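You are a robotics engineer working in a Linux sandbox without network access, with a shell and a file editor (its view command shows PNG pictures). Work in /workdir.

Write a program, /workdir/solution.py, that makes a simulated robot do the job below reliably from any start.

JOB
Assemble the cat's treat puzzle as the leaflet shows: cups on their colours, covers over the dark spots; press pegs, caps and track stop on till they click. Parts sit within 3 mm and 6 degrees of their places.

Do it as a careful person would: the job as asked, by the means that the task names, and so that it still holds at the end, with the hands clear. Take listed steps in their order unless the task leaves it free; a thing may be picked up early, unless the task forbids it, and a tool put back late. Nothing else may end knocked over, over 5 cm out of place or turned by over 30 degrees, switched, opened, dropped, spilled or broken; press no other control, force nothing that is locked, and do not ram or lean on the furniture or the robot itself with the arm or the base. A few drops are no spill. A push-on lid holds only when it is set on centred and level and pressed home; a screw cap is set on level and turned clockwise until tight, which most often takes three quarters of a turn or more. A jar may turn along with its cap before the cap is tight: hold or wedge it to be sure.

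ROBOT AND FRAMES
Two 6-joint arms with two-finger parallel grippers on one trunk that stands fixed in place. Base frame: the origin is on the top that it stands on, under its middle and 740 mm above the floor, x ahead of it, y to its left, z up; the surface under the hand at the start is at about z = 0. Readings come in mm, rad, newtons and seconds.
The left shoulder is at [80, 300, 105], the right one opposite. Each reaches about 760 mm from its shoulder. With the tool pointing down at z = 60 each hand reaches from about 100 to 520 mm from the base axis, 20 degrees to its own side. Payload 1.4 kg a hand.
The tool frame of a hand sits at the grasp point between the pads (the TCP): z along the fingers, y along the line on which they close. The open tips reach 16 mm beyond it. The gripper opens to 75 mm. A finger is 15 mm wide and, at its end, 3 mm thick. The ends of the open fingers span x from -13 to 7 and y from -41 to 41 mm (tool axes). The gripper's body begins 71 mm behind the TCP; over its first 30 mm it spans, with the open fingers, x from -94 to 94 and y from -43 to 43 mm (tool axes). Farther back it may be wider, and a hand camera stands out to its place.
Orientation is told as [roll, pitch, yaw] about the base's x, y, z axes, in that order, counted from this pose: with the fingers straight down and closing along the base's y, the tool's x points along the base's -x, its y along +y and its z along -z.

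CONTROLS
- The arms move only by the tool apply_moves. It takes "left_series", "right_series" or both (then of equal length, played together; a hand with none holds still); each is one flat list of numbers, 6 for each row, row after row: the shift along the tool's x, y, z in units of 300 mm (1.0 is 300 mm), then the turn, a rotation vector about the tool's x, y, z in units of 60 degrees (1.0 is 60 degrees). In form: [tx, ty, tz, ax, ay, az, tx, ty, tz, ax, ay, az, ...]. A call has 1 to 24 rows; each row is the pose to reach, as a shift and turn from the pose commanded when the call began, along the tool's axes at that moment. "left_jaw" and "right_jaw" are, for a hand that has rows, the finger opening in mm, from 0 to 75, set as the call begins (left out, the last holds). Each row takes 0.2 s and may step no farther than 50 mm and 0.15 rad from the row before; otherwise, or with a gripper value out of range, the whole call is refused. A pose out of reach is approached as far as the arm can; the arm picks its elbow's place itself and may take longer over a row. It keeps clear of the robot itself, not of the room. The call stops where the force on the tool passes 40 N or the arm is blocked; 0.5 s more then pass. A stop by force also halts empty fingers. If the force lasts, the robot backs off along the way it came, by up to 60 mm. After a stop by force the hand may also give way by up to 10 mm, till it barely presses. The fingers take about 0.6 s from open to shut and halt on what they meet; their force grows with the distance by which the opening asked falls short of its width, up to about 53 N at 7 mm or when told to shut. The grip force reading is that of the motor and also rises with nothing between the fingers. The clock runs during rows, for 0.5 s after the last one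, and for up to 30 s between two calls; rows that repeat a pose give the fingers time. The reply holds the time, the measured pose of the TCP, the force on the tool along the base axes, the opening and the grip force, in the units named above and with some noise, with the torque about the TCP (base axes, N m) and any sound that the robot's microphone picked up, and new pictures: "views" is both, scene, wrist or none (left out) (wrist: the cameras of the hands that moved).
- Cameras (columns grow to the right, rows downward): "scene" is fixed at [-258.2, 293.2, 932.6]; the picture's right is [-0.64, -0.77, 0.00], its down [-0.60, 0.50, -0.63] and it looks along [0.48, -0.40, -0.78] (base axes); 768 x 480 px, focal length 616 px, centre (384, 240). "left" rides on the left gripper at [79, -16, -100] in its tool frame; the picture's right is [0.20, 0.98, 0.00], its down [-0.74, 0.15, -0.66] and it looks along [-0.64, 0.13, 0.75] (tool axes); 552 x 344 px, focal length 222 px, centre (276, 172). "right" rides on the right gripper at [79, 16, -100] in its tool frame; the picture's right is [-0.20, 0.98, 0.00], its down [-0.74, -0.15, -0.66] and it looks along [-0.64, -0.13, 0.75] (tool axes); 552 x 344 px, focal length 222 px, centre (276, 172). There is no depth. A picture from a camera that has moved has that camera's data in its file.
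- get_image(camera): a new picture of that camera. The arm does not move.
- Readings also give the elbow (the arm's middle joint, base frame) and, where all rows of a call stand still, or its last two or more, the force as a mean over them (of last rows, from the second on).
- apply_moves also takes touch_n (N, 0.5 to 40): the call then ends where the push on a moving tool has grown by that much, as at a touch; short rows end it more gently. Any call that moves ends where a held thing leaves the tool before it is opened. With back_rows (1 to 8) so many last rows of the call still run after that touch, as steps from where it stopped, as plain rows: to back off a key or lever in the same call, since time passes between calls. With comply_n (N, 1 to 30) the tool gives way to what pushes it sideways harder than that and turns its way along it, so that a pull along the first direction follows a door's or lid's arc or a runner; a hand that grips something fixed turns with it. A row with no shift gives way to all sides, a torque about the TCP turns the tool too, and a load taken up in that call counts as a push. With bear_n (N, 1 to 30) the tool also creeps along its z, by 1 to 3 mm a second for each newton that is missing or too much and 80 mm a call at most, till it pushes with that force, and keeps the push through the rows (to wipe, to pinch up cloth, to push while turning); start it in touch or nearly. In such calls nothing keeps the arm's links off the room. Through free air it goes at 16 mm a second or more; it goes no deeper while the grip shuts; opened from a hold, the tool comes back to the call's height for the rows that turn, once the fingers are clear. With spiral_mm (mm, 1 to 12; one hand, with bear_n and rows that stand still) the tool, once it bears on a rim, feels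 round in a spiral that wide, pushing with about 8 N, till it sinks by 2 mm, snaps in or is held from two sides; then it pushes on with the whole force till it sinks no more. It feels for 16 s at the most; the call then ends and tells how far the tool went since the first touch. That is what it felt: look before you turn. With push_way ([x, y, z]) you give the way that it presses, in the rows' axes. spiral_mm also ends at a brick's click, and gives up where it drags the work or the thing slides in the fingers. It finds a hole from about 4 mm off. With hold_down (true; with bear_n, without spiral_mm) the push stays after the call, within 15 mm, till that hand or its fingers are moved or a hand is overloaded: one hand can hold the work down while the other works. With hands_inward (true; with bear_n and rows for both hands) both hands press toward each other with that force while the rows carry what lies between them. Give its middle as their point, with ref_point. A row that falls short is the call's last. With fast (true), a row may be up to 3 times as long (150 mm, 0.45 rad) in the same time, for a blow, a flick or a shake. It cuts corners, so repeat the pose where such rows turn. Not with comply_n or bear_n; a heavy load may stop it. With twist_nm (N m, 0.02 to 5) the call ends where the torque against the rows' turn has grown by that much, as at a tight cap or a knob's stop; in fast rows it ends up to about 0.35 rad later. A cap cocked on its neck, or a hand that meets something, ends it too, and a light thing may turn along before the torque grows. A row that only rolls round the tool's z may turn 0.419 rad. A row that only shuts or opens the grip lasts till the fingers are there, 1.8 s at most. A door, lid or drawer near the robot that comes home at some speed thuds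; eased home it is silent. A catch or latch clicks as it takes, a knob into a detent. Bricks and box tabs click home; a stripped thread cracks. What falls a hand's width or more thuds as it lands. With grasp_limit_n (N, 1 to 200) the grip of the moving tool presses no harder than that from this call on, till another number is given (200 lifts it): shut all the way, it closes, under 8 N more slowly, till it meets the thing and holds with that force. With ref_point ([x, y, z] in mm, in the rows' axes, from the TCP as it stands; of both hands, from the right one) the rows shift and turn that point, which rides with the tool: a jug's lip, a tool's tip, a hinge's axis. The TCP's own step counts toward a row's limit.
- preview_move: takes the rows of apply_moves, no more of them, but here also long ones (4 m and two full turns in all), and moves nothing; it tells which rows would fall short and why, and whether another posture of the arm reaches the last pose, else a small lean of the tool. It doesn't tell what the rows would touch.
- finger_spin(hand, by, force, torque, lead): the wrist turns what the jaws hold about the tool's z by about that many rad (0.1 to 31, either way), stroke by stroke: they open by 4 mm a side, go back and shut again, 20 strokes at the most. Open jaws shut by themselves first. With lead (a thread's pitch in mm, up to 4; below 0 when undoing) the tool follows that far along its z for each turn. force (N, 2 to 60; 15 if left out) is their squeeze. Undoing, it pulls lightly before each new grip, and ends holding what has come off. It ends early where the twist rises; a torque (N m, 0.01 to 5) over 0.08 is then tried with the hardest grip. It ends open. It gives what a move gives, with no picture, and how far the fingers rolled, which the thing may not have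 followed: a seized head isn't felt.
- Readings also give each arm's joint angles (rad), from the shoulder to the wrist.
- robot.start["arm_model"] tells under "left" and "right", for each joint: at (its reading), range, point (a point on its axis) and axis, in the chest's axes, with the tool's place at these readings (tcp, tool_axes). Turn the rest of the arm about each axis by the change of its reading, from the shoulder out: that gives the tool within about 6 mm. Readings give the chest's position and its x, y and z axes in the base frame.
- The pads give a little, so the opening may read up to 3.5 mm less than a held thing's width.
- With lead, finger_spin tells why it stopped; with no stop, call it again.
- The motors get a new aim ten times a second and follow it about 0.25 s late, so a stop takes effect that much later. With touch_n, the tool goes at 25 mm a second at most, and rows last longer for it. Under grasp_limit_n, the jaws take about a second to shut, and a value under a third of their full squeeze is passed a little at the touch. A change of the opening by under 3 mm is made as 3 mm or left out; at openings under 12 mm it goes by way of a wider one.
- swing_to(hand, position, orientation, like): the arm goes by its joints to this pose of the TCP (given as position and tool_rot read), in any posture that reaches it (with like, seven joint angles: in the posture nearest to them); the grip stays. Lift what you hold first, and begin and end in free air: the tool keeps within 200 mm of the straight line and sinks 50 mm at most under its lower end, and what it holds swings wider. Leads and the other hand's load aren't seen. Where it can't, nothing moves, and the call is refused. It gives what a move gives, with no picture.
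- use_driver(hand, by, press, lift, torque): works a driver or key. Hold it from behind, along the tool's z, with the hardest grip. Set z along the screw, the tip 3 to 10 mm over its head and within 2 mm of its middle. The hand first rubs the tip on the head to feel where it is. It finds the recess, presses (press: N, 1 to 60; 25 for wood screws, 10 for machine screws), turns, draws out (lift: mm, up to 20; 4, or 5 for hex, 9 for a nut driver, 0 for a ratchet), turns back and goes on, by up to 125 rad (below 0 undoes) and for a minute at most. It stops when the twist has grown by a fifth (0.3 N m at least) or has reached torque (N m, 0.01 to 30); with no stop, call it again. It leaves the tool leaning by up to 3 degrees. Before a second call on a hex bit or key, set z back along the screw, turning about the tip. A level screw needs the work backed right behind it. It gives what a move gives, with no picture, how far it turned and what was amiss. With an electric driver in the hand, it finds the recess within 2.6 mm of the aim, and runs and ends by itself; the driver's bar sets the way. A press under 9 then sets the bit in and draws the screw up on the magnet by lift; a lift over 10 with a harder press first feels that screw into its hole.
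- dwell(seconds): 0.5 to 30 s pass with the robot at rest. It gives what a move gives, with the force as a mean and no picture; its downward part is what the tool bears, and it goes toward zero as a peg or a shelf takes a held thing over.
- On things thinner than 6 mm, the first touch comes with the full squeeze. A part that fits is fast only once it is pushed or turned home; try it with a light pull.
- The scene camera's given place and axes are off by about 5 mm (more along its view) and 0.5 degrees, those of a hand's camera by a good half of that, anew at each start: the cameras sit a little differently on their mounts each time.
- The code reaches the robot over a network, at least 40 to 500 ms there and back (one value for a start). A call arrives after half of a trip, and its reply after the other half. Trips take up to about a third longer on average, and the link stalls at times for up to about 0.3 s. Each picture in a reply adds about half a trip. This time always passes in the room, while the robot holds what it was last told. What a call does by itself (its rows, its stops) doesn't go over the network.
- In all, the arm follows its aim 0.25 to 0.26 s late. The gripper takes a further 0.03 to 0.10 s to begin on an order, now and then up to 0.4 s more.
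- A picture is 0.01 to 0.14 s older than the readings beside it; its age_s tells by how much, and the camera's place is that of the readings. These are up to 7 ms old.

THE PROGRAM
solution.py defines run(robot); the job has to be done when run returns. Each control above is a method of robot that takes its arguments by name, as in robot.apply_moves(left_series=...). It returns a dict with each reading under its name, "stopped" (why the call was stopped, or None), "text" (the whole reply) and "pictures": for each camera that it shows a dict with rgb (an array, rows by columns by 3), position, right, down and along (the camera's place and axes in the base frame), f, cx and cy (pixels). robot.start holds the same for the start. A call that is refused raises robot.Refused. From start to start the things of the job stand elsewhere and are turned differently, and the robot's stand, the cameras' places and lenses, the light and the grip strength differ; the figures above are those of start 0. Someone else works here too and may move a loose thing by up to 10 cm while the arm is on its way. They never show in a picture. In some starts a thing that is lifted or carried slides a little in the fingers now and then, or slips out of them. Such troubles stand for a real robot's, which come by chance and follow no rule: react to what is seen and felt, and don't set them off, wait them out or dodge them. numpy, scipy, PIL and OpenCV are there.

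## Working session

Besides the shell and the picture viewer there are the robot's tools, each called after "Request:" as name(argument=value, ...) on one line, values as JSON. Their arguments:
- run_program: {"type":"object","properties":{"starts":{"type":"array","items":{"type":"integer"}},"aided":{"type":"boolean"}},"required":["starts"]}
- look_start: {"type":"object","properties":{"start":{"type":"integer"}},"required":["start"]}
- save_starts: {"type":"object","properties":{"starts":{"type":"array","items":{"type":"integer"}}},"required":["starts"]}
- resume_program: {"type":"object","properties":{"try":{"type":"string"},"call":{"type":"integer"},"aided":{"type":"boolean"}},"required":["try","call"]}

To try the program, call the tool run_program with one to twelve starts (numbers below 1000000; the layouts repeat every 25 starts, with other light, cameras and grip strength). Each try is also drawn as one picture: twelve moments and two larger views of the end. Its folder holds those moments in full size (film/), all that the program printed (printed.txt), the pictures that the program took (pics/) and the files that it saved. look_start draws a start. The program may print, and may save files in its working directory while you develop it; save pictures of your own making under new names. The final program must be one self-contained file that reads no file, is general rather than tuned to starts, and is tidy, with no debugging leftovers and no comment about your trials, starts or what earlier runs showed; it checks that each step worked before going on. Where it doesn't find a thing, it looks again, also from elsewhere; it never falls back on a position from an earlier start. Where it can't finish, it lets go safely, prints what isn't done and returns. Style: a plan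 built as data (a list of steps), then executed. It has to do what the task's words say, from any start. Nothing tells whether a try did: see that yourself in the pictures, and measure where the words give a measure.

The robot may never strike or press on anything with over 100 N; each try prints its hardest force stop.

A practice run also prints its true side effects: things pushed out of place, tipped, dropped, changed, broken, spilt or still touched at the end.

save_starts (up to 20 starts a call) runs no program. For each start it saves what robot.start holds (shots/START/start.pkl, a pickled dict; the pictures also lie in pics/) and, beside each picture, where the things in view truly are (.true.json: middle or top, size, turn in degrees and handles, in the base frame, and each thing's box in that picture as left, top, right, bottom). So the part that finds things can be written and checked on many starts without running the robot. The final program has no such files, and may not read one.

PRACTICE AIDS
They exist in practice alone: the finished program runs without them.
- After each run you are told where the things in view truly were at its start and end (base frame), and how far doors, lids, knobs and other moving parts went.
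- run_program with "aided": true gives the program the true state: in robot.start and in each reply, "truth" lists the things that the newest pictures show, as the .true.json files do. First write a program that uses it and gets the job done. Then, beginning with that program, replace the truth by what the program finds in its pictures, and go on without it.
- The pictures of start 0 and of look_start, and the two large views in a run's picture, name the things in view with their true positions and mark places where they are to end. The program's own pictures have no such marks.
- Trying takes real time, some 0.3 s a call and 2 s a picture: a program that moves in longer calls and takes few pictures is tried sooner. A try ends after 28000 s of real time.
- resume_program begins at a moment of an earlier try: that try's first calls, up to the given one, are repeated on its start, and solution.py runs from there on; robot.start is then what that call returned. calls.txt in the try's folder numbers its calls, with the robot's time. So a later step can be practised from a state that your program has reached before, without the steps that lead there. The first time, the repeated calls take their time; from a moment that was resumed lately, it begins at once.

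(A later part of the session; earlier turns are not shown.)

```bash
cd /workdir/tmp; W=150 ./d.sh 040_start135 1054 1058; ls ../runs/040_start135/o | awk -F_ '$1>=1054 && $1<=1072' | head -20; cat v.py; cat ../src/world.py
```

```text
1054 board 318/379 [325.5 -199.3 269.4]
1054 DONE 97/111 c0.62 [0.6 -0.1 -0.1] true [1. 1. 0.] t0 y-1
1054 ===== cover 2 clock 2379 cpu 356
1055 board 414/469 [325.6 -199. 269.4]
1055 DONE 31/111 c0.31 [-1.9 3.2 -0.] true [-2. -9. 0.] t0 y-26
1055 TROUBLE the part is not seen at its place
1058 board 328/360 [325.8 -199.2 269.3]
1058 DONE 30/104 c0.55 [-5. -7.5 -0.1] true [-2. -9. 0.] t0 y-26
1058 TROUBLE the part is not seen at its place
1054_done.jpg
1055_done.jpg
1058_done.jpg
1061_done.jpg
1064_done.jpg
1067_done.jpg
1070_done.jpg
"v.py RUN cols halfsize zoom n1 n2 ... : raw crops round the part (k/*.pkl); prefix o = overlay"
import sys,glob,pickle; sys.path.insert(0,'/workdir/src')
from vw import *
def kept(run,n):
    f=sorted(glob.glob(f'/workdir/runs/{run}/k/{int(n):04d}_*'))[0]; return f,pickle.load(open(f,'rb'))
def centre(d):
    p=Part(d['kind'],d['colour']); t=d.get('t',d['guess'] if 'doubt' in d else inv(d['camera'])@d['guess']); c=carry(t,p.points.mean(0)); return c[:2]/c[2]*d['f']+d['centre']
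if __name__=='__main__':
    run,cols,h,z=sys.argv[1],int(sys.argv[2]),int(sys.argv[3]),float(sys.argv[4]); ims=[]; gam=float(os.environ.get('G',1))
    for a in sys.argv[5:]:
        if '_' in a: run=a; continue
        f,d=kept(run,a.lstrip('o')); px=centre(d); im=d['rgb']; s=1
        if a[0]=='o': im=cv2.imread(f.replace('/k/','/o/').replace('.pkl','.jpg'))[::-1,::-1,::-1]; s=2
        M=np.array([[s/z,0,(px[0]-h)*s],[0,s/z,(px[1]-h)*s]]); n=int(2*h*z)
        im=(cv2.warpAffine(im.copy(),M,(n,n),flags=cv2.WARP_INVERSE_MAP|cv2.INTER_CUBIC)[::-1,::-1]/255.).astype(np.float32)**gam; im=im.copy()
        cv2.putText(im,run[-2:]+' '+f.split('/')[-1][:-4],(2,12),0,.4,(1,1,0)); ims.append(im)
    tile(ims,cols)
from find import *

# ---------------------------------------------------------------- what is known of the table
PARKED = np.array([0.0, -0.35, 1.25, 1.2, 0.0, 0.0])
KINDS = {  # where the fingers hold it, its width there, its length, the squeeze (N), and how many turns look alike
    "slider": ((0, 0, 22.5), 18, 32, 200, 2), "stop": ((0, 0, 30), 20, 42, 200, 24), "cover": ((44, 0, 17), 13.6, 26, 200, 1),
    "cap": ((0, 0, 8), 22, 18, 200, 24), "peg": ((0, 0, 21), 17.3, 37, 200, 24), "cup": ((0, 0, 33), 44, 44, 30, 24)}
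TIPPED = {  # the other ways in which it can lie: its tilt, and its turn about its own axis before that, in degrees
    "slider": [(113, 90), (124, 0), (90, 0), (180, 0)], "stop": [(90, 0), (180, 0)], "cover": [(120, 90), (120, -90), (161, 180)],
    "cap": [(90, 0), (180, 0)], "peg": [(94, 0), (180, 0)], "cup": [(90, 0), (180, 0)]}


class Part:
    """A part: its pose `t` in the base frame, or in the board's frame once it is mounted."""

    def __init__(self, kind, colour, t=None):
        self.kind, self.colour, self.t = kind, colour, t
        self.shapes = part_shapes(kind, colour)
        self.points = np.concatenate([s.points for s in self.shapes])
        self.centre = (self.points.min(0) + self.points.max(0)) / 2
        self.edges = [Shape(self.points, None)] if kind == "cap" else [Shape(s.points, None) for s in self.shapes]
        self.marks = [CUP_MOUTH] * (kind == "cup")
        self.edges += self.marks
        grip, self.width, self.length, self.squeeze, self.symmetry = KINDS[kind]
        self.grip, self.round = np.array(grip, float), self.symmetry == 24
        self.mounted = self.lost = self.fallen = False
        self.goal, self.views = None, []
        self.failures = self.balks = self.misses = 0  # in all; to pick it up, in a row; of the fingers to meet it, in a row

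    def middle(self):
        return carry(self.t, self.centre)

    def resting(self, place, yaw, tilt, level=0.0, spin=0.0):
        """Its pose on a level surface with the grip point over `place`, tipped by `tilt` toward `yaw`."""
        tipped = rot(1, tilt) @ rot(2, spin)
        axes, height = rot(2, yaw) @ tipped, level - ((self.points - self.grip) @ tipped[2]).min()
        place = np.asarray(place, float)[..., :2]
        return pose(np.concatenate([place, np.full(place.shape[:-1] + (1,), height)], -1) - axes @ self.grip, axes)

    def rests(self, fallen, level):
        """The poses in which it may lie on a surface. Pegs and the stop may always be on their side."""
        ways = [(0, 0)] + TIPPED[self.kind][:None if fallen else self.kind in ("peg", "stop")]
        return [self.resting((0, 0), k * np.pi / 12, deg(tilt), level, deg(spin))
                for tilt, spin in ways for k in range(24 if tilt % 180 else 24 // self.symmetry)]


def in_own_axes(t, shift, turn, pivot=None):
    """A covariance in the pose's own axes, from standard deviations along the outer axes and about them (through a pivot)."""
    axes = np.kron(np.eye(2), t[:3, :3])
    if pivot is not None:
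        axes[3:, :3] = np.cross(np.eye(3), t[:3, 3] - pivot) @ t[:3, :3]
    return axes.T @ np.diag(np.r_[np.broadcast_to(shift, 3), np.broadcast_to(turn, 3)] ** 2) @ axes


class World:
    def __init__(self, robot):
        self.robot = robot
        self.gauge = Gauge(robot.start)
        self.arms = {hand: Arm(robot, hand, self.gauge) for hand in HANDS}
        self.parts = []
        self.leaflet = []
        self.blocked = []

    def loose(self, colour=None):
        return [part for part in self.parts if not part.mounted and colour in (None, part.colour)]

    def leaflet_bodies(self):
        """The leaning leaflet as steps, with a margin."""
        return [carry(t, block((z * 0.53 - 22, 200), (-222, 222), (z + 10,))) for z in range(0, 270, 10) for t in self.leaflet]

    def levels_at(self, place):
        """The heights of the surfaces that a part with its middle at this place may lie on."""
        u, v, _ = carry(inv(self.gauge.board()), place)
        outside, from_well = max(abs(u) - 180, abs(v) - 100), min(np.hypot(u - x, v - y) for x, y in WELLS.values())
        return [level for level, may in ((0.0, outside > 0), (BOARD_TOP, outside < 6), (WELL_FLOOR, from_well < 18)) if may]

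    def mask_before(self, part, middle, picture):
        """Mask in a picture the mounted parts that stand before a part with its middle there (base frame)."""
        eye = inv(picture.stance.camera()) @ self.gauge.board()
        far = np.linalg.norm(picture.stance.camera()[:3, 3] - middle)
        bodies = [carry(eye @ p.t, s.points) for p in self.parts if p.mounted and p is not part for s in p.shapes]
        picture.blind = picture.blind | picture.cover([b for b in bodies if np.linalg.norm(b.mean(0)) < far - 10])

    def in_place(self, part, t, picture):
        """The edges of a part at the pose t on the board, above the board's top; what stands before it is masked in the picture."""
        self.mask_before(part, carry(self.gauge.board() @ t, part.centre), picture)
        eye, masks = inv(picture.stance.camera()) @ self.gauge.board(), []
        edges = [Shape(np.maximum(s.points, (-99, -99, -t[2, 3])), s.colour, solid=s.solid) for s in part.edges]
        if part.kind == "stop":
            masks.append(carry(eye, lathe([(12.5, 0)], STOP_HOLE)))
        if part.kind == "slider" and t[2, 3] < 4:
            masks += [carry(eye, rail) for rail in RAILS]
            edges = [Shape(edges[1].points * (1, 1, 0) + (0, 0, 12), None, solid=False), edges[2],
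                     Shape(block((-22, 22), (-11.5, 11.5), (0, 12)), None, solid=False, weight=0.5)]
        picture.blind = picture.blind | picture.cover(masks)
        return edges

    def gripper_mask(self, picture, hand, opening):
        tool = inv(self.gauge.mount(hand))
        return cv2.dilate(picture.cover([carry(tool, s.points) for s in gripper_shapes(opening)]), np.ones((5, 5), np.uint8))

    def picture(self, arm, held=()):
        """The hand's newest picture, with the gripper and what it holds masked out."""
        if arm.hand not in arm.reply["pictures"]:
            arm.stay(look=True)
        picture = Picture(arm.reply["pictures"][arm.hand])
        picture.stance = arm.stance()
        tool = inv(self.gauge.mount(arm.hand))
        picture.blind = self.gripper_mask(picture, arm.hand, arm.opening)
        picture.hidden = cv2.dilate(picture.blind | picture.cover([carry(tool, points) for points in held]), np.ones((7, 7), np.uint8))
        return picture

    def sight_fingers(self, arm, picture):
        """Learn where the camera sits from where it sees the fingers."""
        def model(x):
            return inv(self.gauge.mount(arm.hand, x))

        guess, slope = self.gauge.expect(model)
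        spread = slope @ self.gauge.cov @ slope.T
        fit = fit_outline(picture, gripper_shapes(arm.opening), guess, spread, (10, 6, 4, 2.5, 2), hidden=0 * picture.hidden, noise=2.5)
        if fit.share > 0.55:
            self.gauge.learn(model, guess, spread, fit)
        return fit

    def fit_board(self, picture, reach=0):
        """Fit the board's outline in a hand's picture; with a reach (pixels), it may lie that far off."""
        def model(x):
            return inv(picture.stance.camera(x)) @ self.gauge.board(x)

        shapes = BOARD + [Shape(carry(p.t, s.points), p.colour, weight=0) for p in self.parts if p.mounted for s in p.shapes]
        guess, slope = self.gauge.expect(model)
        spread = slope @ self.gauge.cov @ slope.T
        if reach == np.inf:
            camera = picture.stance.camera()
            _, x, y, yaw = match_board(picture, camera, self.gauge.x[-1] + deg(np.arange(-12, 13, 3)))
            fit = fit_outline(picture, shapes, guess, spread, (12, 9, 6, 4, 2.5, 2), inv(camera) @ pose((x, y, BOARD_TOP), rot(2, yaw)))
        elif reach:
            start = slide_onto_edges(picture, shapes, guess, reach, turns=deg([-4, -2, 0, 2, 4]))
            fit = fit_outline(picture, shapes, guess, spread, (9, 6, 4, 2.5, 2), start)
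        else:
            fit = fit_outline(picture, shapes, guess, spread)
        marks = fit.borne_out[fit.owners < len(BOARD) - len(RAILS) - 1]
        trusted = fit.agree >= 60 and (fit.share > 0.45 or marks.sum() > 30 + 0.45 * len(marks)) or fit.agree >= 30 and fit.share > 0.8
        if not trusted:  # in a glare the colours fail, but the edges hold
            fit = fit_outline(picture, [Shape(s.points, None, None, s.solid, s.weight) for s in shapes], guess, spread, (4, 2.5, 2), fit.t)
        fit.lesson, fit.trusted = (model, guess, spread), trusted or fit.agree >= 120 and fit.share > 0.7
        return fit

    def sight_board(self, picture, reach=0):
        fit = self.fit_board(picture, reach)
        if fit.trusted:
            self.gauge.learn(*fit.lesson, fit)
        return fit

    def sight_part(self, picture, shapes, t, doubt, reach=0):
        """Fit a part's shapes near the pose t (base frame); `doubt` is that pose's covariance."""
        def model(x):
            return inv(picture.stance.camera(x)) @ t

        guess, slope = self.gauge.expect(model)
        spread = slope @ self.gauge.cov @ slope.T + doubt
        start = slide_onto_edges(picture, shapes, guess, reach, picture.blind) if reach else guess
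        fit = fit_outline(picture, shapes, guess, spread, (5, 3, 2, 2), start, picture.blind)
        fit.pose = picture.stance.camera() @ fit.t
        return fit

    def sight_lying(self, picture, shapes, t, shift, reach=0):
        """Fit a part that lies flat, about `shift` from the pose t."""
        return self.sight_part(picture, shapes, t, in_own_axes(t, (shift, shift, 0.25), (0.003, 0.003, 0.2)), reach)

    def sight_propped(self, picture, part, shapes, t):
        """Fits of a part that may be raised or tilted from the pose t."""
        middle = carry(t, part.centre)
        for turn in (np.eye(3), *rot(0, (-0.4, 0.4)), *rot(1, (-0.4, 0.4))):
            start = pose(middle, turn) @ pose(-middle) @ t
            yield self.sight_part(picture, shapes, start, in_own_axes(start, 6, 0.2, middle), 6)

    def bear_out(self, part, fit, pictures):
        """Refine a fit in several pictures in turn; its share is then the mean over them."""
        shares = []
        for picture in pictures * 2:
            fit = self.sight_part(picture, part.edges, fit.pose, fit.cov * 4, 3)
            shares.append(fit.share * (picture.coloured(part.edges, fit.t, part.colour) > 0.25))
        fit.share = np.mean(shares[len(pictures):])
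        return fit
```

```bash
cd /workdir/tmp; G=0.8 python v.py 040_start135 3 90 2.2 o1054 o1055 o1058; cat ../src/see.py; sed -n 60,100p ../src/debug.py
```

```text
import cv2
from kin import *

# ---------------------------------------------------------------- pictures and outline fitting
HUES = {  # hue, half width of the hue band, least saturation, and how bright light shifts the hue and the saturation
    "red": (0, 10, 0.42, 0, 0), "orange": (19, 7, 0.64, 8, -0.1), "yellow": (45, 12, 0.58, 5, -0.1), "green": (128, 26, 0.33, 0, 0),
    "teal": (177, 18, 0.36, 0, 0), "blue": (222, 14, 0.46, 0, 0), "purple": (267, 22, 0.33, 0, 0)}


def ramp(x, low, high):
    return np.clip((x - low) / (high - low), 0, 1)


def hsv_of(rgb):
    return cv2.cvtColor(np.ascontiguousarray(rgb, np.float32).reshape(-1, 1, 3), cv2.COLOR_RGB2HSV).reshape(rgb.shape)


def likeness(hsv, colour):
    """From 0 to 1: how much these pixels look like the named colour."""
    hue, sat, val = np.moveaxis(hsv, -1, 0)
    if colour == "hollow":
        return np.ones_like(val)
    if colour == "white":
        return ramp(sat, 0.34, 0.2) * ramp(val, 0.2, 0.35)
    if colour == "black":
        return ramp(val, 0.36, 0.22) * ramp(sat * val, 0.11, 0.06)
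    if colour == "brown":
        return ramp(val, 0.88, 0.72) * ramp(np.abs((hue - 22 + 180) % 360 - 180), 35, 20) * ramp(sat, 0.1, 0.2)
    if colour == "wood":
        glare = ramp(val, 0.93, 0.99)
        return ramp(np.abs(hue - 33 - 9 * glare) - 9 * glare, 16, 11) * ramp(sat + 0.06 * glare, 0.17, 0.29) * ramp(val, 0.03, 0.07)
    centre, width, least, drift, fade = HUES[colour]
    bright = ramp(val, 0.45, 0.85)
    off = np.abs((hue - centre - drift * bright + 180) % 360 - 180)
    return ramp(off, width + 4, width - 1) * ramp(sat - fade * bright, least - 0.07, least + 0.05) * ramp(val, 0.03, 0.07)


class Picture:
    """One picture with its lens data; `place` is the camera's pose in the base frame as it is read."""

    def __init__(self, shot):
        self.rgb = shot["rgb"].astype(np.float32) / 255
        self.soft = cv2.GaussianBlur(self.rgb, (0, 0), 0.6)
        self.hsv = hsv_of(self.soft)
        self.f, self.centre = shot["f"], np.array([shot["cx"], shot["cy"]]) - 0.5
        axes = Rotation.from_matrix(np.c_[shot["right"], shot["down"], shot["along"]]).as_matrix()
        self.place = pose(shot["position"], axes)
        self.height, self.width = self.rgb.shape[:2]
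        self.hidden = self.blind = np.zeros((self.height, self.width), np.uint8)

    def project(self, points):
        return points[..., :2] / np.maximum(points[..., 2:], 8.0) * self.f + self.centre

    def rays(self, pixels):
        pixels = np.asarray(pixels, float)
        return np.concatenate([(pixels - self.centre) / self.f, np.ones(pixels.shape[:-1] + (1,))], -1)

    def inside(self, pixels, margin=0):
        return ((pixels >= margin) & (pixels <= np.array([self.width, self.height]) - 1 - margin)).all(-1)

    def at(self, image, pixels):
        p = np.round(pixels).astype(int)
        return image[np.clip(p[..., 1], 0, self.height - 1), np.clip(p[..., 0], 0, self.width - 1)]

    def sample(self, pixels):
        p = pixels.astype(np.float32)
        return cv2.remap(self.soft, p[..., 0], p[..., 1], cv2.INTER_LINEAR, borderMode=cv2.BORDER_REPLICATE)

    def hull(self, points):
        """Indices and pixels of the outline of a convex body given in the camera's frame."""
        pixels = self.project(points)
        order = cv2.convexHull(pixels.astype(np.float32), returnPoints=False)[:, 0]
        return order, pixels[order]

    def cover(self, bodies):
        """How many of these convex bodies (camera frame) cover each pixel."""
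        count = np.zeros((self.height, self.width), np.uint8)
        for points in bodies:
            if points[:, 2].max() > 8:
                corners = self.hull(points)[1]
                low = np.maximum(corners.min(0), 0).astype(int)
                high = np.minimum(corners.max(0) + 2, (self.width, self.height)).astype(int)
                if (high > low).all():
                    patch = np.zeros((high - low)[::-1], np.uint8)
                    cv2.fillConvexPoly(patch, np.round((corners - low) * 8).astype(np.int32), 1, shift=3)
                    count[low[1]:high[1], low[0]:high[0]] += patch
        return count

    def coloured(self, shapes, t, colour):
        """How much of what shows of the shapes at the pose t (camera frame) has this colour."""
        body = self.cover([carry(t, s.points) for s in shapes]) > self.blind * 9
        return likeness(self.hsv[body], colour).mean() if body.sum() > 1 else 0.0


class Shape:
    """A convex body or a flat mark, with its colour and the colour that surrounds it where these are known."""

    def __init__(self, points, colour, around=None, solid=True, weight=1.0):
        self.points, self.colour, self.around = np.asarray(points, float), colour, around
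        self.solid, self.weight = solid, weight


def lathe(profile, centre=(0, 0), sides=28):
    """Corners of a round body from (radius, z) pairs."""
    a = np.arange(sides) * 2 * np.pi / sides
    grow = 2 / (1 + np.cos(np.pi / sides))
    return np.array([(centre[0] + grow * r * np.cos(t), centre[1] + grow * r * np.sin(t), z) for r, z in profile for t in a])


def block(xs, ys, zs):
    return np.array([(x, y, z) for x in xs for y in ys for z in zs], float)


def in_front(points, depth, near=25):
    """The corners of that part of a convex body which lies before the camera."""
    front = depth >= near
    share = ((depth[front, None] - near) / (depth[front, None] - depth[~front]))[..., None]
    return np.r_[points[front], (points[front, None] + share * (points[~front] - points[front, None])).reshape(-1, 3)]


def outline(picture, shapes, t, hidden, spacing=2.5):
    """Visible outline samples of the shapes at the pose t: points in their frame, image normals, shape numbers."""
    bodies = [carry(t, s.points) for s in shapes]
    count = picture.cover([b for b, s in zip(bodies, shapes) if s.solid])
    points, normals, owners = [np.zeros((0, 3))], [np.zeros((0, 2))], [np.zeros(0, int)]
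    for n, (shape, body) in enumerate(zip(shapes, bodies)):
        if shape.weight == 0 or body[:, 2].max() < 30:
            continue
        own = shape.points if body[:, 2].min() > 25 else in_front(shape.points, body[:, 2])
        body = carry(t, own)
        order, corners = picture.hull(body)
        if len(order) < 3 or (corners.max(0) < 0).any() or (corners.min(0) > (picture.width, picture.height)).any():
            continue
        step = np.roll(corners, -1, 0) - corners
        length = np.maximum(np.linalg.norm(step, axis=1), 1e-6)
        ends = np.cumsum(length)
        along = np.linspace(0, ends[-1], int(np.clip(ends[-1] / spacing, 8, 3000)), endpoint=False)
        k = np.searchsorted(ends, along, side="right")
        a, b = order[k], order[(k + 1) % len(order)]
        part = 1 - (ends[k] - along) / length[k]
        part = part * body[a, 2] / np.maximum(part * body[a, 2] + (1 - part) * body[b, 2], 1e-6)
        p = own[a] + part[:, None] * (own[b] - own[a])
        normal = np.c_[step[k, 1], -step[k, 0]] / length[k, None]
        pixels = picture.project(carry(t, p))
        keep = picture.inside(pixels, 3) & (picture.at(hidden, pixels) == 0)
        if shape.colour == "hollow":  # a mouth in the top face
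            keep &= unit(inv(t)[:3, 3] - own.mean(0))[2] > 0.25
        else:
            keep &= picture.at(count, pixels + 2.2 * normal) == 0
            keep &= shape.solid or picture.at(count, pixels - 2.0 * normal) == 0
        keep &= np.cumsum(keep) % (keep.sum() // 140 + 1) == 0
        points.append(p[keep])
        normals.append(normal[keep])
        owners.append(np.full(keep.sum(), n))
    return np.concatenate(points), np.concatenate(normals), np.concatenate(owners)


def edge_scores(picture, shapes, pixels, normals, owners, reach):
    """For steps of half a pixel along each normal: how well an edge of the expected colours fits there."""
    steps = np.arange(-2 * reach - 4, 2 * reach + 5) / 2
    rgb = picture.sample(pixels[:, None] + steps[:, None] * normals[:, None])
    hsv = hsv_of(rgb)
    slope = np.linalg.norm(rgb[:, 5:-3] - rgb[:, 3:-5], axis=-1) / (0.25 + (hsv[:, :-8, 2] + hsv[:, 8:, 2]) / 2)
    fits = np.zeros(slope.shape, np.float32)
    kinds = [(s.colour, s.around) for s in shapes]
    for colour, around in set(kinds):
        rows = np.array([k == (colour, around) for k in kinds])[owners]
        inner, outer = hsv[rows, :-8], hsv[rows, 8:]
        like = likeness(hsv[rows], colour) if colour else None
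        if colour is None:
            fit = 0.4
        elif colour in ("brown", "black", "hollow"):
            fit = like[:, :-8] * ramp(inner[..., 2] / (outer[..., 2] + 1e-3), 0.85, 0.68)
        elif colour == "white" and around is None:
            lighter = np.maximum(ramp(inner[..., 2] - outer[..., 2], 0.0, 0.06), ramp(outer[..., 1] - inner[..., 1], 0.1, 0.2))
            fit = like[:, :-8] * np.maximum(lighter, 0.3)
        else:
            fit = np.maximum(like[:, :-8] * (1 - 0.9 * like[:, 8:]), 0.3 * (reach <= 2 and around is None))
        fits[rows] = fit * (likeness(outer, around) if around else 1)
    return steps[4:-4], slope, fits


def find_edges(picture, shapes, pixels, normals, owners, reach):
    """The offset along each normal to its best edge, and how good that edge is."""
    steps, slope, fits = edge_scores(picture, shapes, pixels, normals, owners, reach)
    peak = np.zeros(slope.shape, bool)
    peak[:, 1:-1] = (slope[:, 1:-1] >= slope[:, :-2]) & (slope[:, 1:-1] > slope[:, 2:])
    quality = np.sqrt(ramp(slope, 0.015, 0.25)) * fits * peak
    best = np.clip((quality * (1 - 0.45 * (steps / reach) ** 2)).argmax(1), 1, len(steps) - 2)
    rows = np.arange(len(best))
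    before, here, after = slope[rows, best - 1], slope[rows, best], slope[rows, best + 1]
    fine = np.clip(0.5 * (before - after) / np.minimum(before - 2 * here + after, -1e-6), -0.5, 0.5)
    return steps[best] + fine / 2, quality[rows, best]


class Fit:
    """A fitted pose in the camera's frame, its covariance (own frame), and how much of the outline bears it out."""

    def __init__(self, t, cov, borne_out, owners):
        self.t, self.cov, self.borne_out, self.owners = t, cov, borne_out, owners
        self.agree, self.seen = int(borne_out.sum()), len(owners)
        self.share = self.agree / max(self.seen, 1)


def fit_outline(picture, shapes, guess, spread, reaches=(6, 4, 2.5, 2), start=None, hidden=None, noise=1.2):
    """Move the shapes onto their edges; `spread` is the guess's covariance. Blur may widen all outlines alike."""
    hidden = picture.hidden if hidden is None else hidden
    prior = np.diag([0.4 ** -2] * 7)
    prior[:6, :6] = np.linalg.inv(spread)
    t, wider = (guess if start is None else start), 0.0
    weights = np.array([s.weight for s in shapes])
    for reach in reaches:
        points, normals, owners = outline(picture, shapes, t, hidden)
        seen = len(points)
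        if seen < 6:
            return Fit(t, spread, np.zeros(seen, bool), owners)
        pixels = picture.project(carry(t, points))
        offsets, quality = find_edges(picture, shapes, pixels, normals, owners, reach)
        edges = pixels + offsets[:, None] * normals
        for width in (reach, reach / 2, max(reach / 4, 0.5)):
            seen_at = carry(t, points)
            miss = ((edges - picture.project(seen_at)) * normals).sum(1) - wider
            pull = np.c_[normals, -(normals * seen_at[:, :2]).sum(1) / seen_at[:, 2]] * (picture.f / seen_at[:, 2:]) @ t[:3, :3]
            jacobian = np.c_[pull, np.cross(points, pull), np.ones(seen)]
            w = weights[owners] * ramp(quality, 0.05, 0.6) / (1 + (miss / width) ** 2) ** 2 / noise ** 2
            info = prior + jacobian.T @ (w[:, None] * jacobian)
            step = np.linalg.solve(info, jacobian.T @ (w * miss) - prior @ np.r_[untwist(inv(guess) @ t), wider])
            t, wider = t @ twist(step[:6]), wider + step[6]
    return Fit(t, np.linalg.inv(info)[:6, :6], (np.abs(miss) < 1.1) & (quality > 0.15), owners)


def slide_onto_edges(picture, shapes, t, reach, hidden=None, turns=(0.0,)):
    """Shift and turn the shapes across the picture, by up to `reach` pixels, to where their outline fits best."""
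    points, normals, owners = outline(picture, shapes, t, picture.hidden if hidden is None else hidden, 3.5)
    if len(points) < 6:
        return t
    seen_at = carry(t, points)
    pixels = picture.project(seen_at)
    _, slope, fits = edge_scores(picture, shapes, pixels, normals, owners, reach)
    quality = cv2.GaussianBlur((np.sqrt(ramp(slope, 0.015, 0.25)) * fits).astype(np.float32), (11, 1), 1 + reach / 10)
    line = np.linspace(-reach, reach, 2 * min(int(reach), 14) + 1)
    shifts = np.stack(np.meshgrid(line, line), -1).reshape(-1, 2)
    shifts = shifts[np.hypot(*shifts.T) <= reach]
    middle = seen_at.mean(0)
    options = []
    for turn in turns:
        turned = pose(middle) @ twist(np.r_[0, 0, 0, turn * unit(middle)]) @ pose(-middle)
        flow = picture.project(carry(turned, seen_at)) - pixels
        index = np.clip(np.round(2 * (shifts @ normals.T + (flow * normals).sum(1) + reach)).astype(int), 0, 4 * reach)
        total = quality[np.arange(len(points)), index].sum(1)
        options.append((total.max(), shifts[total.argmax()], turned))
    _, shift, turned = max(options, key=lambda o: o[0])
    return shifted(turned @ t, np.r_[shift * middle[2] / picture.f, 0])
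    dbg('held %d/%d'%(near.agree,near.seen),carry(m,PAD)-PAD,np.degrees(untwist(m)[3:]),'SLID %d/%d'%(fit.agree,fit.seen) if fit is not near else '')
    _S.item=(shapes,fit.t,pic.blind); _shot(pic,[_S.item],'held'); _keep(pic,'held',kind=H.part.kind,colour=H.part.colour,guess=g,doubt=0)
def dbg_step(J,name):
    dbg('=====',name,'clock %.0f cpu %.0f'%(_S.robot.clock,time.process_time()))
    os.makedirs('s',exist_ok=True)
    class P(pickle.Pickler):
        def persistent_id(s,o): return 'robot' if o is _S.robot else 'start' if o is _S.robot.start else None
    f='s/%04d.pkl'%_S.robot.n
    if not os.path.exists(f):
        J.survey.__dict__.pop('take_stock',None)
        with open(f,'wb') as o: P(o).dump((J,name,{k:v for k,v in _S.robot.start.items()}))
def dbg_resume(J,P):
    if _S.only is not None: P[:]=[s for k,s in enumerate(P) if k in _S.only]+[]
    left=list(P)
    if not getattr(_S,'resume',None): return J,left
    class U(pickle.Unpickler):
        def persistent_load(s,k): return _S.robot if k=='robot' else _S.robot.start
    J,name,start=U(open(_S.resume,'rb')).load(); _S.robot.start=start; _S.robot.n=int(_S.resume[-8:-4]); J.survey.take_stock=lambda c,s:None
    return J,left[[s[0] for s in left].index(name):]
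def dbg_end(J): dbg('END clock %.0f cpu %.0f'%(_S.robot.clock,time.process_time()))
def dbg_board(F,pic,fit,reach):
    from find import BOARD
    dbg('board %d/%d'%(fit.agree,fit.seen),reach or '',F.gauge.x[-3:]*(1,1,57.3))
    if F.hands.part or not fit.trusted: _shot(pic,[(BOARD,fit.t,pic.hidden)]+[_S.item]*bool(F.hands.part),'held')
def dbg_part(J,pic,part,fits,f):
    c=_centre(part,f.pose); t=_near(part.kind,c) if _S.robot else None
    dbg('part',['%d/%d'%(f.agree,f.seen) for f in fits],(f.pose-part.t)[:3,3],'axis %.0f'%np.degrees(np.arctan2(*f.pose[1::-1,2 if abs(f.pose[2,2])<.7 else 0])),('true',c-t['centre'],t['yaw'],t['tilt']) if t else '')
    _shot(pic,[(part.shapes,f.t,pic.blind)],'part'); _keep(pic,'part',kind=part.kind,colour=part.colour,guess=part.t,t=f.t)
def dbg_done(J,pic,part,fit,edges,col):
    from see import inv,carry; from find import BOARD
    B=J.world.gauge.board()
    dbg('DONE %d/%d c%.2f'%(fit.agree,fit.seen,col),carry(inv(B)@fit.pose,part.grip)-carry(part.goal,part.grip),_true(part,_centre(part,B@part.t),part.goal) if _S.robot.truth else '')
    _shot(pic,[(edges,fit.t,pic.blind),(BOARD,inv(pic.stance.camera())@B,pic.hidden)],'done'); _keep(pic,'done',kind=part.kind,colour=part.colour,guess=B@part.t)
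def dbg_stock(S):
    dbg('stock',' '.join('%s(%.0f,%.0f)%.1f'%(p.colour[:3],*p.middle()[:2],p.worth) for p in S.world.parts),len(S.views),'views clock %.0f cpu %.0f'%(_S.robot.clock,time.process_time()))
def dbg_trace(e):
    import traceback
    if isinstance(e,ValueError): dbg(''.join(traceback.format_exception(e)[-4:]))
```

View /workdir/tmp/a.png

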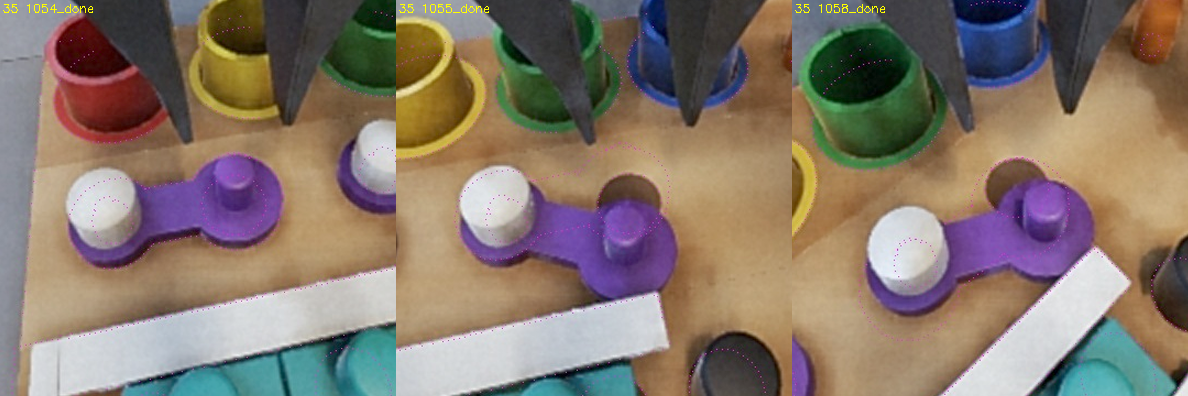

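```bash
cd /workdir/tmp; cat st.py; cat rc.py; cat vw.py | head -30; cat ../src/plan.py
```

```text
import sys,pickle; sys.path.insert(0,'/workdir/src')
from job import *
np.set_printoptions(precision=1,suppress=True,linewidth=200)
class Rb: pass
import __main__
class Refused(Exception): pass
__main__.Refused=Refused
def state(run,n):
    R=Rb(); R.start={}
    class U(pickle.Unpickler):
        def persistent_load(s,k): return R if k=='robot' else R.start
    J,name,start=U(open(f'/workdir/runs/{run}/s/{int(n):04d}.pkl','rb')).load(); R.start.update(start); return J
"rc.py run:n ... : offline recognise on kept close pictures (guess as then, or from spot with S=1), then picks"
from ds import *
from g8 import pic_of
from vw import tile
from see import outline
import time
class St:
    def __init__(s,J,d): s.c=d['camera']; s.hand='left' if d['mount'][1,3]<0 else 'right'; s.g=J.world.gauge; s.q=s.g.joints(s.hand,s.c@inv(d['mount']))
    def camera(s,x=None): return s.c if x is None or x.ndim==1 else np.broadcast_to(s.c,x.shape[:-1]+(4,4))
    def joints(s,x=None): return s.q
def setup(run,n):
    f=glob.glob(f'/workdir/runs/{run}/k/{n:04d}_part.pkl')[0]; d=pickle.load(open(f,'rb'))
    J=state(run,max(k for k in (int(g[-8:-4]) for g in glob.glob(f'/workdir/runs/{run}/s/*.pkl')) if k<=n)); refresh(J)
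    p=pic_of(d); p.stance=St(J,d); P=Part(d['kind'],d['colour'],d['guess']); return J,p,P,d
if __name__=='__main__':
  ims=[]
  for a in sys.argv[1:]:
    run,n=a.split(':'); run='030_start'+run if len(run)<3 else run; J,p,P,d=setup(run,int(n)); P.fallen=True; t0=time.time(); msg=''
    try: J.recognise(P,p)
    except Trouble as e: msg=str(e)
    t1=time.time(); T=[t for t in d['truth'] if P.kind in t['name']]; t=min(T,key=lambda t:np.linalg.norm(np.array(t['centre'])-P.middle()))
    J.world.parts=[q for q in J.world.parts if q.mounted or np.linalg.norm(q.middle()-P.middle())>30]+[P]
    O=Transfer(J.world,P,goals_of(P)).picks(); o=min(O,key=lambda o:o[0]) if O else None
    print(a,msg,'err',P.middle()-t['centre'],'tilt %.0f/%d'%(np.degrees(np.arccos(P.t[2,2])),t['tilt']),'%.0fs+%.0fs'%(t1-t0,time.time()-t1),len(O),o and ('%.0f'%o[0],o[1],np.degrees(np.arcsin(o[2][2,:2])).round().tolist(),o[3:]))
    eye=inv(p.stance.camera()); px=p.project(carry(eye,P.middle())); h=60; z=2; m=int(2*h*z)
    im=cv2.warpAffine(p.rgb,np.array([[1/z,0,px[0]-h],[0,1/z,px[1]-h]]),(m,m),flags=cv2.WARP_INVERSE_MAP|cv2.INTER_CUBIC)
    for q in p.project(carry(eye@P.t,outline(p,P.edges,eye@P.t,p.blind)[0])): cv2.circle(im,tuple(np.round((q-px+h)*z).astype(int).tolist()),1,(0,1,0),-1)
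    ims.append(im[::-1,::-1].copy())
  tile(ims,5)
import sys; sys.path.insert(0,'/workdir/exp')
from ex2 import *
from survey import *
import glob
def revive(p):
    p.rgb=p.rgb.astype(np.float32)/255; p.soft=cv2.GaussianBlur(p.rgb,(0,0),.6); p.hsv=hsv_of(p.soft); return p
def loadv(run):
    d=sorted(glob.glob(f'/workdir/runs/{run}'))[-1]; V=pickle.load(open(d+'/views.pkl','rb')); L=pickle.load(open(d+'/log.pkl','rb'))
    W=World(type('R',(),dict(start=L['start']))()); W.gauge=V['gauge']
    if len(W.gauge.x)==63:
        W=World(W.robot); W.gauge.x=pickle.load(open('/workdir/tmp/x%s.pkl'%d[-1],'rb')); W.gauge.x[18:24]=0; W.gauge.x[54:60]=0; W.gauge.cov*=1e-3
        for p in V['views']: p.stance.gauge=W.gauge
    T={}
    for o in [L['start']]+[e['o'] for e in L['log']]:
        for t in o.get('truth') or []: T[(t['name'],tuple(t['centre'][:2]))]=t
    return W,[revive(p) for p in V['views']],list(T.values()),L
def tile(ims,cols,sc=1):
    h,w=ims[0].shape[:2]; out=np.zeros((h*((len(ims)+cols-1)//cols),w*cols,3),np.uint8)
    for k,i in enumerate(ims): out[k//cols*h:k//cols*h+h,k%cols*w:k%cols*w+w]=i if i.dtype==np.uint8 else (np.clip(i,0,1)*255).astype(np.uint8)
    Image.fromarray(cv2.resize(out,None,fx=sc,fy=sc,interpolation=cv2.INTER_AREA if sc<1 else cv2.INTER_CUBIC)).save('/workdir/tmp/a.png')
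from room import *

# ---------------------------------------------------------------- choosing holds, and stops on the table in between
PAD = np.array([-1.0, 0.0, 11.5])  # the point between the fingertips that goes on a part's grip point
FINGER_SIDE = np.array([(6, 0, 16), (-7, 0, 16), (-26, 0, -8), (5, 0, -8)])  # a finger's end as seen along the line of closing
YAWS = deg(np.arange(0, 360, 15))
LEANS = (-53, -45, -30, -15, 0, 15, 30, 37, 45)
BETWEEN = (np.arange(24)[:, None] - np.arange(24)) % 24
REGRASP = 14.0
RAKE = 44.0  # how far the fingertips push a part that they can't take
UPWARD = np.array([0.0, 0.0, 1.0])
UP, SIDE, OVER = range(3)


def fingertips(opening):
    """The corners of the open fingertips in the tool's frame."""
    return block((6.2, -7.3), (-opening / 2 - 1.5, opening / 2 + 1.5), (16,))


def hold_of(part, yaw, lean):
    """The tool's pose in the part's frame. From above, a peg is held low down, where it is hardly tapered."""
    axes = tool_axes(yaw, lean)
    return pose(part.grip - (0, 0, 6 * (part.kind == "peg" and abs(lean) < deg(40))) - axes @ PAD, axes)


def course_of(start, goal):
    """Poses along the straight way from one pose to another."""
    way = (start - goal)[:3, 3]
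    return np.array([start] + [shifted(goal, share * way) for share in np.linspace(1, 0, int(np.linalg.norm(way) / 25) + 2)[1:]])


def board_costs(room, hand, part, course):
    """The cost of holds along a course of tool poses in the board's frame; at a price, a hold may serve for its beginning only."""
    costs = np.maximum.accumulate([room.posture_costs(Hull(hand, part.width + 9), room.gauge.board() @ tools) for tools in course])
    leans, along = np.arccos(np.clip(-course[0][:, 2, 2], -1, 1)), course[0][:, 0, 0]
    costs = np.maximum(costs[:2].max(0), np.minimum(costs, 24).mean(0)) + (leans / 0.13) ** 2
    return costs + (part.kind == "cover") * (2 * along ** 2 + 3 * ramp(along, 0, 1))


def rest_of(t):
    return UP if t[2, 2] > 0.7 else OVER if t[2, 2] < -0.7 else SIDE


def turned_to(t, direction):
    """A round part's pose, turned about its axis till its y axis lies nearest to that direction."""
    x, y, _ = t[:3, :3].T @ direction
    return t @ pose(rotation=rot(2, np.arctan2(-x, y)))


class Transfer:
    """The cheapest way for a part from where it lies to its poses on the board, over free spots where it is taken anew.

    A mode is a way of resting (the part's tilt) together with a lean of the tool."""

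    def __init__(self, world, part, goals, without=(), far_from=()):
        self.world, self.part, self.goals = world, part, goals
        self.room = Room(world, [part, *without], caution=1 + min(part.failures, 5))
        self.hulls = {hand: Hull(hand, part.width + 14) for hand in HANDS}
        self.tilts = {UP: (0,), SIDE: (0, 90, -90), OVER: (0, 90, -90, 180)}[max(rest_of(part.t), SIDE * (part.failures > 0)) * part.round]
        self.modes = [(tilt, lean) for tilt in self.tilts for lean in LEANS]
        tilts, leans = np.array(self.modes).T
        self.rests = np.abs(tilts) // 90
        misfit = np.abs(wrap(deg((leans - tilts)[:, None] - (leans - tilts))))
        links = np.where(misfit < deg(9), misfit * 25, np.inf)
        self.turnable = np.where((self.rests[:, None] != SIDE) | (np.arange(24) == 0), 0, np.inf)
        self.spots = self.free_spots(far_from)
        costs = self.costs_at(self.spots)
        last = np.full((2, len(self.modes), 24), np.inf)
        for n, hand in enumerate(HANDS):
            for m, lean in enumerate(LEANS):
                if abs(lean) <= 30:
                    last[n, m] = self.goal_costs(hand, hold_of(part, YAWS, deg(lean)))
        last = last.reshape(2, len(self.modes), part.symmetry, -1).min(2)
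        self.holding = last = np.tile(last, part.symmetry)
        for _ in range(3):
            picks = (costs[..., None] + (self.holding + self.turnable)[:, None][..., BETWEEN]).min((0, 3))
            self.lying = REGRASP + np.stack([picks[:, self.rests == rest].min(1, initial=np.inf) for rest in range(3)], 1)
            if part.round:
                self.lying[:, ::2] = self.lying[:, ::2].min(-1, keepdims=True)
            puts = (costs[..., None] + self.lying[:, self.rests][..., BETWEEN]).min((1, 3)) + self.turnable
            self.holding = np.minimum(last, (links[..., None] + puts[:, None]).min(2))

    def free_spots(self, far_from):
        """Up to 28 places on the table, roomy ones first, spread over both arms' reach."""
        grid = np.stack(np.meshgrid(np.arange(120, 560, 20.0), self.world.gauge.x[-2] + np.arange(-540, 541, 20.0)), -1).reshape(-1, 2)
        free = cv2.distanceTransform((self.room.maps[0] == 0).astype(np.uint8), cv2.DIST_L2, 5) * Room.CELL
        space = free[tuple(np.round((grid - Room.LOW) / Room.CELL).astype(int).T)]
        reach = np.min([np.linalg.norm(grid - base, axis=1) for base in ARM_BASE.values()], 0)
        worth = np.minimum(space, 110) - 0.1 * np.abs(reach - 290)
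        spots = []
        for k in np.argsort(-worth):
            apart = all(np.linalg.norm(grid[k] - s) > 65 for s in spots) and all(np.linalg.norm(grid[k] - p[:2]) > 250 for p in far_from)
            if space[k] > np.linalg.norm((self.part.points - self.part.grip)[:, :2], axis=1).max() + 24 and apart and len(spots) < 28:
                spots.append(grid[k])
        return np.array(spots)

    def tools_at(self, places, turn=0.0, level=0.0):
        """Tool poses for each place, mode and yaw."""
        return np.stack([self.part.resting(places[:, None], turn + YAWS + np.pi * (tilt < 0), deg(tilt), level) @ hold_of(self.part, 0, deg(lean - tilt))
                         for tilt, lean in self.modes], 1)

    def costs_at(self, places, turn=0.0, level=0.0):
        tools = self.tools_at(places, turn, level)
        costs = np.array([self.room.posture_costs(self.hulls[hand], tools.reshape(-1, 4, 4)) for hand in HANDS])
        return costs.reshape(2, *tools.shape[:3]) + (np.array(self.modes)[:, 1:] / 30) ** 2

    def goal_costs(self, hand, holds, turn=np.eye(4)):
        return board_costs(self.room, hand, self.part, [goal @ turn @ holds for goal in self.goals])

    def picks(self):
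        """The ways to take the part: cost, hand, tool pose, the width between the fingers and their opening beforehand."""
        part, rest = self.part, rest_of(self.part.t)
        turn = np.arctan2(*part.t[1::-1, 2 if rest == SIDE else 0])
        place = carry(part.t, part.grip)[None]
        level = max(place[0, 2] - carry(part.resting(place[0], 0, deg(90 * rest)), part.grip)[2], carry(part.t, part.points)[:, 2].min())
        after = self.holding + self.turnable
        after = after.min(-1, keepdims=True) if part.round and rest != SIDE else after
        costs = self.costs_at(place, turn, level)[:, 0] + after + np.where(self.rests == rest, 0, np.inf)[:, None]
        tools = self.tools_at(place, turn, level)[0]
        options = [(costs[n, m, k], HANDS[n], tools[m, k], part.width, part.width + 14) for n, m, k in np.argwhere(np.isfinite(costs))]
        later = self.lying[:, rest * part.round].min() + 1.5 * REGRASP
        if part.failures > 2 or all(option[0] > later for option in options):
            options += self.awkward_picks(turn, later)
        return options

    def awkward_grips(self):
        """Where else the fingers can close on the part: the point, the yaws, the width, the spare opening and a cost."""
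        part, rest = self.part, rest_of(self.part.t)
        grips = [(part.grip, YAWS if part.round or rest == UP else deg([0, 180]), part.width, spare, 0) for spare in (9, 14)]
        if rest == OVER and not part.round:
            grips = [(part.grip * (1, 1, 0) + (0, 0, 5), deg([0, 180]), np.ptp(part.points[:, 1]), 12, 0)]
        if rest == SIDE and part.round:
            grips = [((0, 0, along * part.length), deg([skew, -skew, 180 + skew, 180 - skew]), part.width, spare + 0.35 * skew, (skew / 15) ** 2 + 20 * abs(along - 0.5))
                     for along in (0.2, 0.35, 0.5, 0.65, 0.8) for skew in (0, 12, 24, 36, 45) for spare in (9, 14)]
            grips += [((0, 0, part.length / 2), deg([90 + skew, 90 - skew, skew - 90, -skew - 90]), part.length + 2, 9 + 0.3 * min(skew, 20), REGRASP / 2 + (skew / 12) ** 2)
                      for skew in (0, 10, 20, 30, 40)]
        return grips

    def awkward_picks(self, turn, later):
        """Holds that serve only to bring the part to a better place or to turn it up. In a well, the hand keeps toward its middle."""
        part, board = self.part, self.world.gauge.board()
        level = carry(part.t, part.points)[:, 2].min()
        well = min((carry(board, (*place, 0)) for place in WELLS.values()), key=lambda place: np.linalg.norm(place - part.middle()))
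        in_well = np.linalg.norm(well - part.middle()) < 20 and level < BOARD_TOP - 5
        for point, yaws, width, spare, cost in self.awkward_grips():
            for inward in (0, 2.5, 5)[:3 if in_well else 1]:
                yaw, lean, roll = block(yaws, np.arange(-52, 46, 8), (-21, -14, -7, 0, 7, 14, 21)).T
                axes = tool_axes(turn + yaw, deg(lean)) @ rot(0, deg(roll))
                aside = inward * unit((well - carry(part.t, point)) * (1, 1, 0))
                tools = pose(carry(part.t, point) + aside - axes @ PAD, axes)
                lift = np.maximum(level + 0.3 - carry(tools, fingertips(width + spare))[..., 2].min(1), 0)
                tools = above(tools, lift[:, None])
                fits = (lift < 3) & (np.abs(axes[:, :, 1] @ aside) < spare / 2 - 1.5)
                costs = later + cost + inward + (lean / 30) ** 2 + (roll / 8) ** 2 + max(14 - spare, 0) / 3
                if not part.round:
                    past_knob = part.grip[2] - 10.5 - carry(inv(part.t) @ tools, FINGER_SIDE)[..., 2].min(1)
                    costs += 15 * (1 + axes[:, :, 2] @ part.t[:3, 2]) + (width <= part.width) * (past_knob > 0) * (20 + 4 * past_knob)
                for hand in HANDS:
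                    total = costs[fits] + self.room.posture_costs(Hull(hand, width + spare), tools[fits])
                    yield from [(total[k], hand, tools[fits][k], width, width + spare) for k in np.argsort(total)[:4] if np.isfinite(total[k])]

    def rakes(self):
        """Ways to push the part toward the middle of an arm's reach with the shut fingertips: cost, hand, first and last tool pose.

        They come down behind it or, where there is no room for that, behind the ridge of a low part."""
        points, middle = carry(self.part.t, self.part.points), self.part.middle()
        yaw, lean, roll = deg(block(np.arange(0, 360, 30), np.arange(-50, 41, 15), np.arange(-36, 37, 12))).T
        axes = tool_axes(yaw, lean) @ rot(0, roll)
        tools = pose(middle - axes @ PAD, axes)
        tips, level, top = carry(tools, fingertips(0)), points[:, 2].min(), points[:, 2].max()
        starts = [(Room(self.world), level + 3, 4)] + [(self.room, top - 2, 1)] * int(top - level < 24)
        for way in rot(2, YAWS[::2])[:, :, 0]:
            reach = min(np.linalg.norm((middle + RAKE * way)[:2] - base) for base in ARM_BASE.values())
            for room, height, gap in starts * int(np.abs(self.room.height(points + RAKE * way, 1) - level).max() < 2):
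                ahead = (points[points[:, 2] > height - 1] @ way).min() - gap - (tips @ way).max(1)
                first = shifted(tools, ahead[:, None] * way + (height - tips[..., 2].min(1))[:, None] * UPWARD)
                last = shifted(first, RAKE * way + (level + 3 - height) * UPWARD)
                for hand in HANDS:
                    costs = room.posture_costs(Hull(hand, 0), first) + self.room.posture_costs(Hull(hand, 0), last)
                    costs += abs(reach - 290) / 2 + 6 * (lean ** 2 + roll ** 2) + (height - level) / 2
                    yield from [(costs[k], hand, first[k], last[k]) for k in np.argsort(costs)[:2] if np.isfinite(costs[k])]

    def puts(self, hand, held):
        """Where to bring a part with the pose `held` in the tool's frame: cost, whether it is the goal, turn or pose."""
        part, hold = self.part, inv(held)
        turns = pose(rotation=rot(2, np.arange(part.symmetry) * 2 * np.pi / part.symmetry))
        options = [(cost, True, turn) for cost, turn in zip(self.goal_costs(hand, hold, turns), turns)]
        ways = [(part.resting(self.spots[:, None], YAWS + np.pi * (tilt < 0), deg(tilt + off)), self.lying[:, abs(tilt) // 90].ravel() + abs(off) / 2)
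                for tilt in self.tilts for off in ((0, -4, 4, -8, 8) if part.round else (0,))]
        for lean in (0,) if part.round else (0, -50, -35, 30, 42):
            hanging = tool_axes(YAWS, deg(lean)) @ held[:3, :3]
            lowest = (np.r_[part.points, carry(hold, block((-8, 7), (0,), (19,)))] @ hanging[0, 2]).min()
            places = np.c_[self.spots, np.full(len(self.spots), -lowest)][:, None] - hanging @ part.grip * (1, 1, 0)
            ways.append((pose(places, hanging), 6 * REGRASP + 40 * (1 - hanging[0, 2, 2]) * (not part.round)))
        for poses, later in ways:
            poses = poses.reshape(-1, 4, 4)
            tools = poses @ hold
            costs = self.room.posture_costs(self.hulls[hand], tools) + later
            costs += np.linalg.norm(tools[:, :2, 3] - self.world.arms[hand].tool[:2, 3], axis=1) / 250
            options += [(costs[k], False, poses[k]) for k in np.argsort(costs)[:6]]
        return [o for o in options if np.isfinite(o[0])]
```

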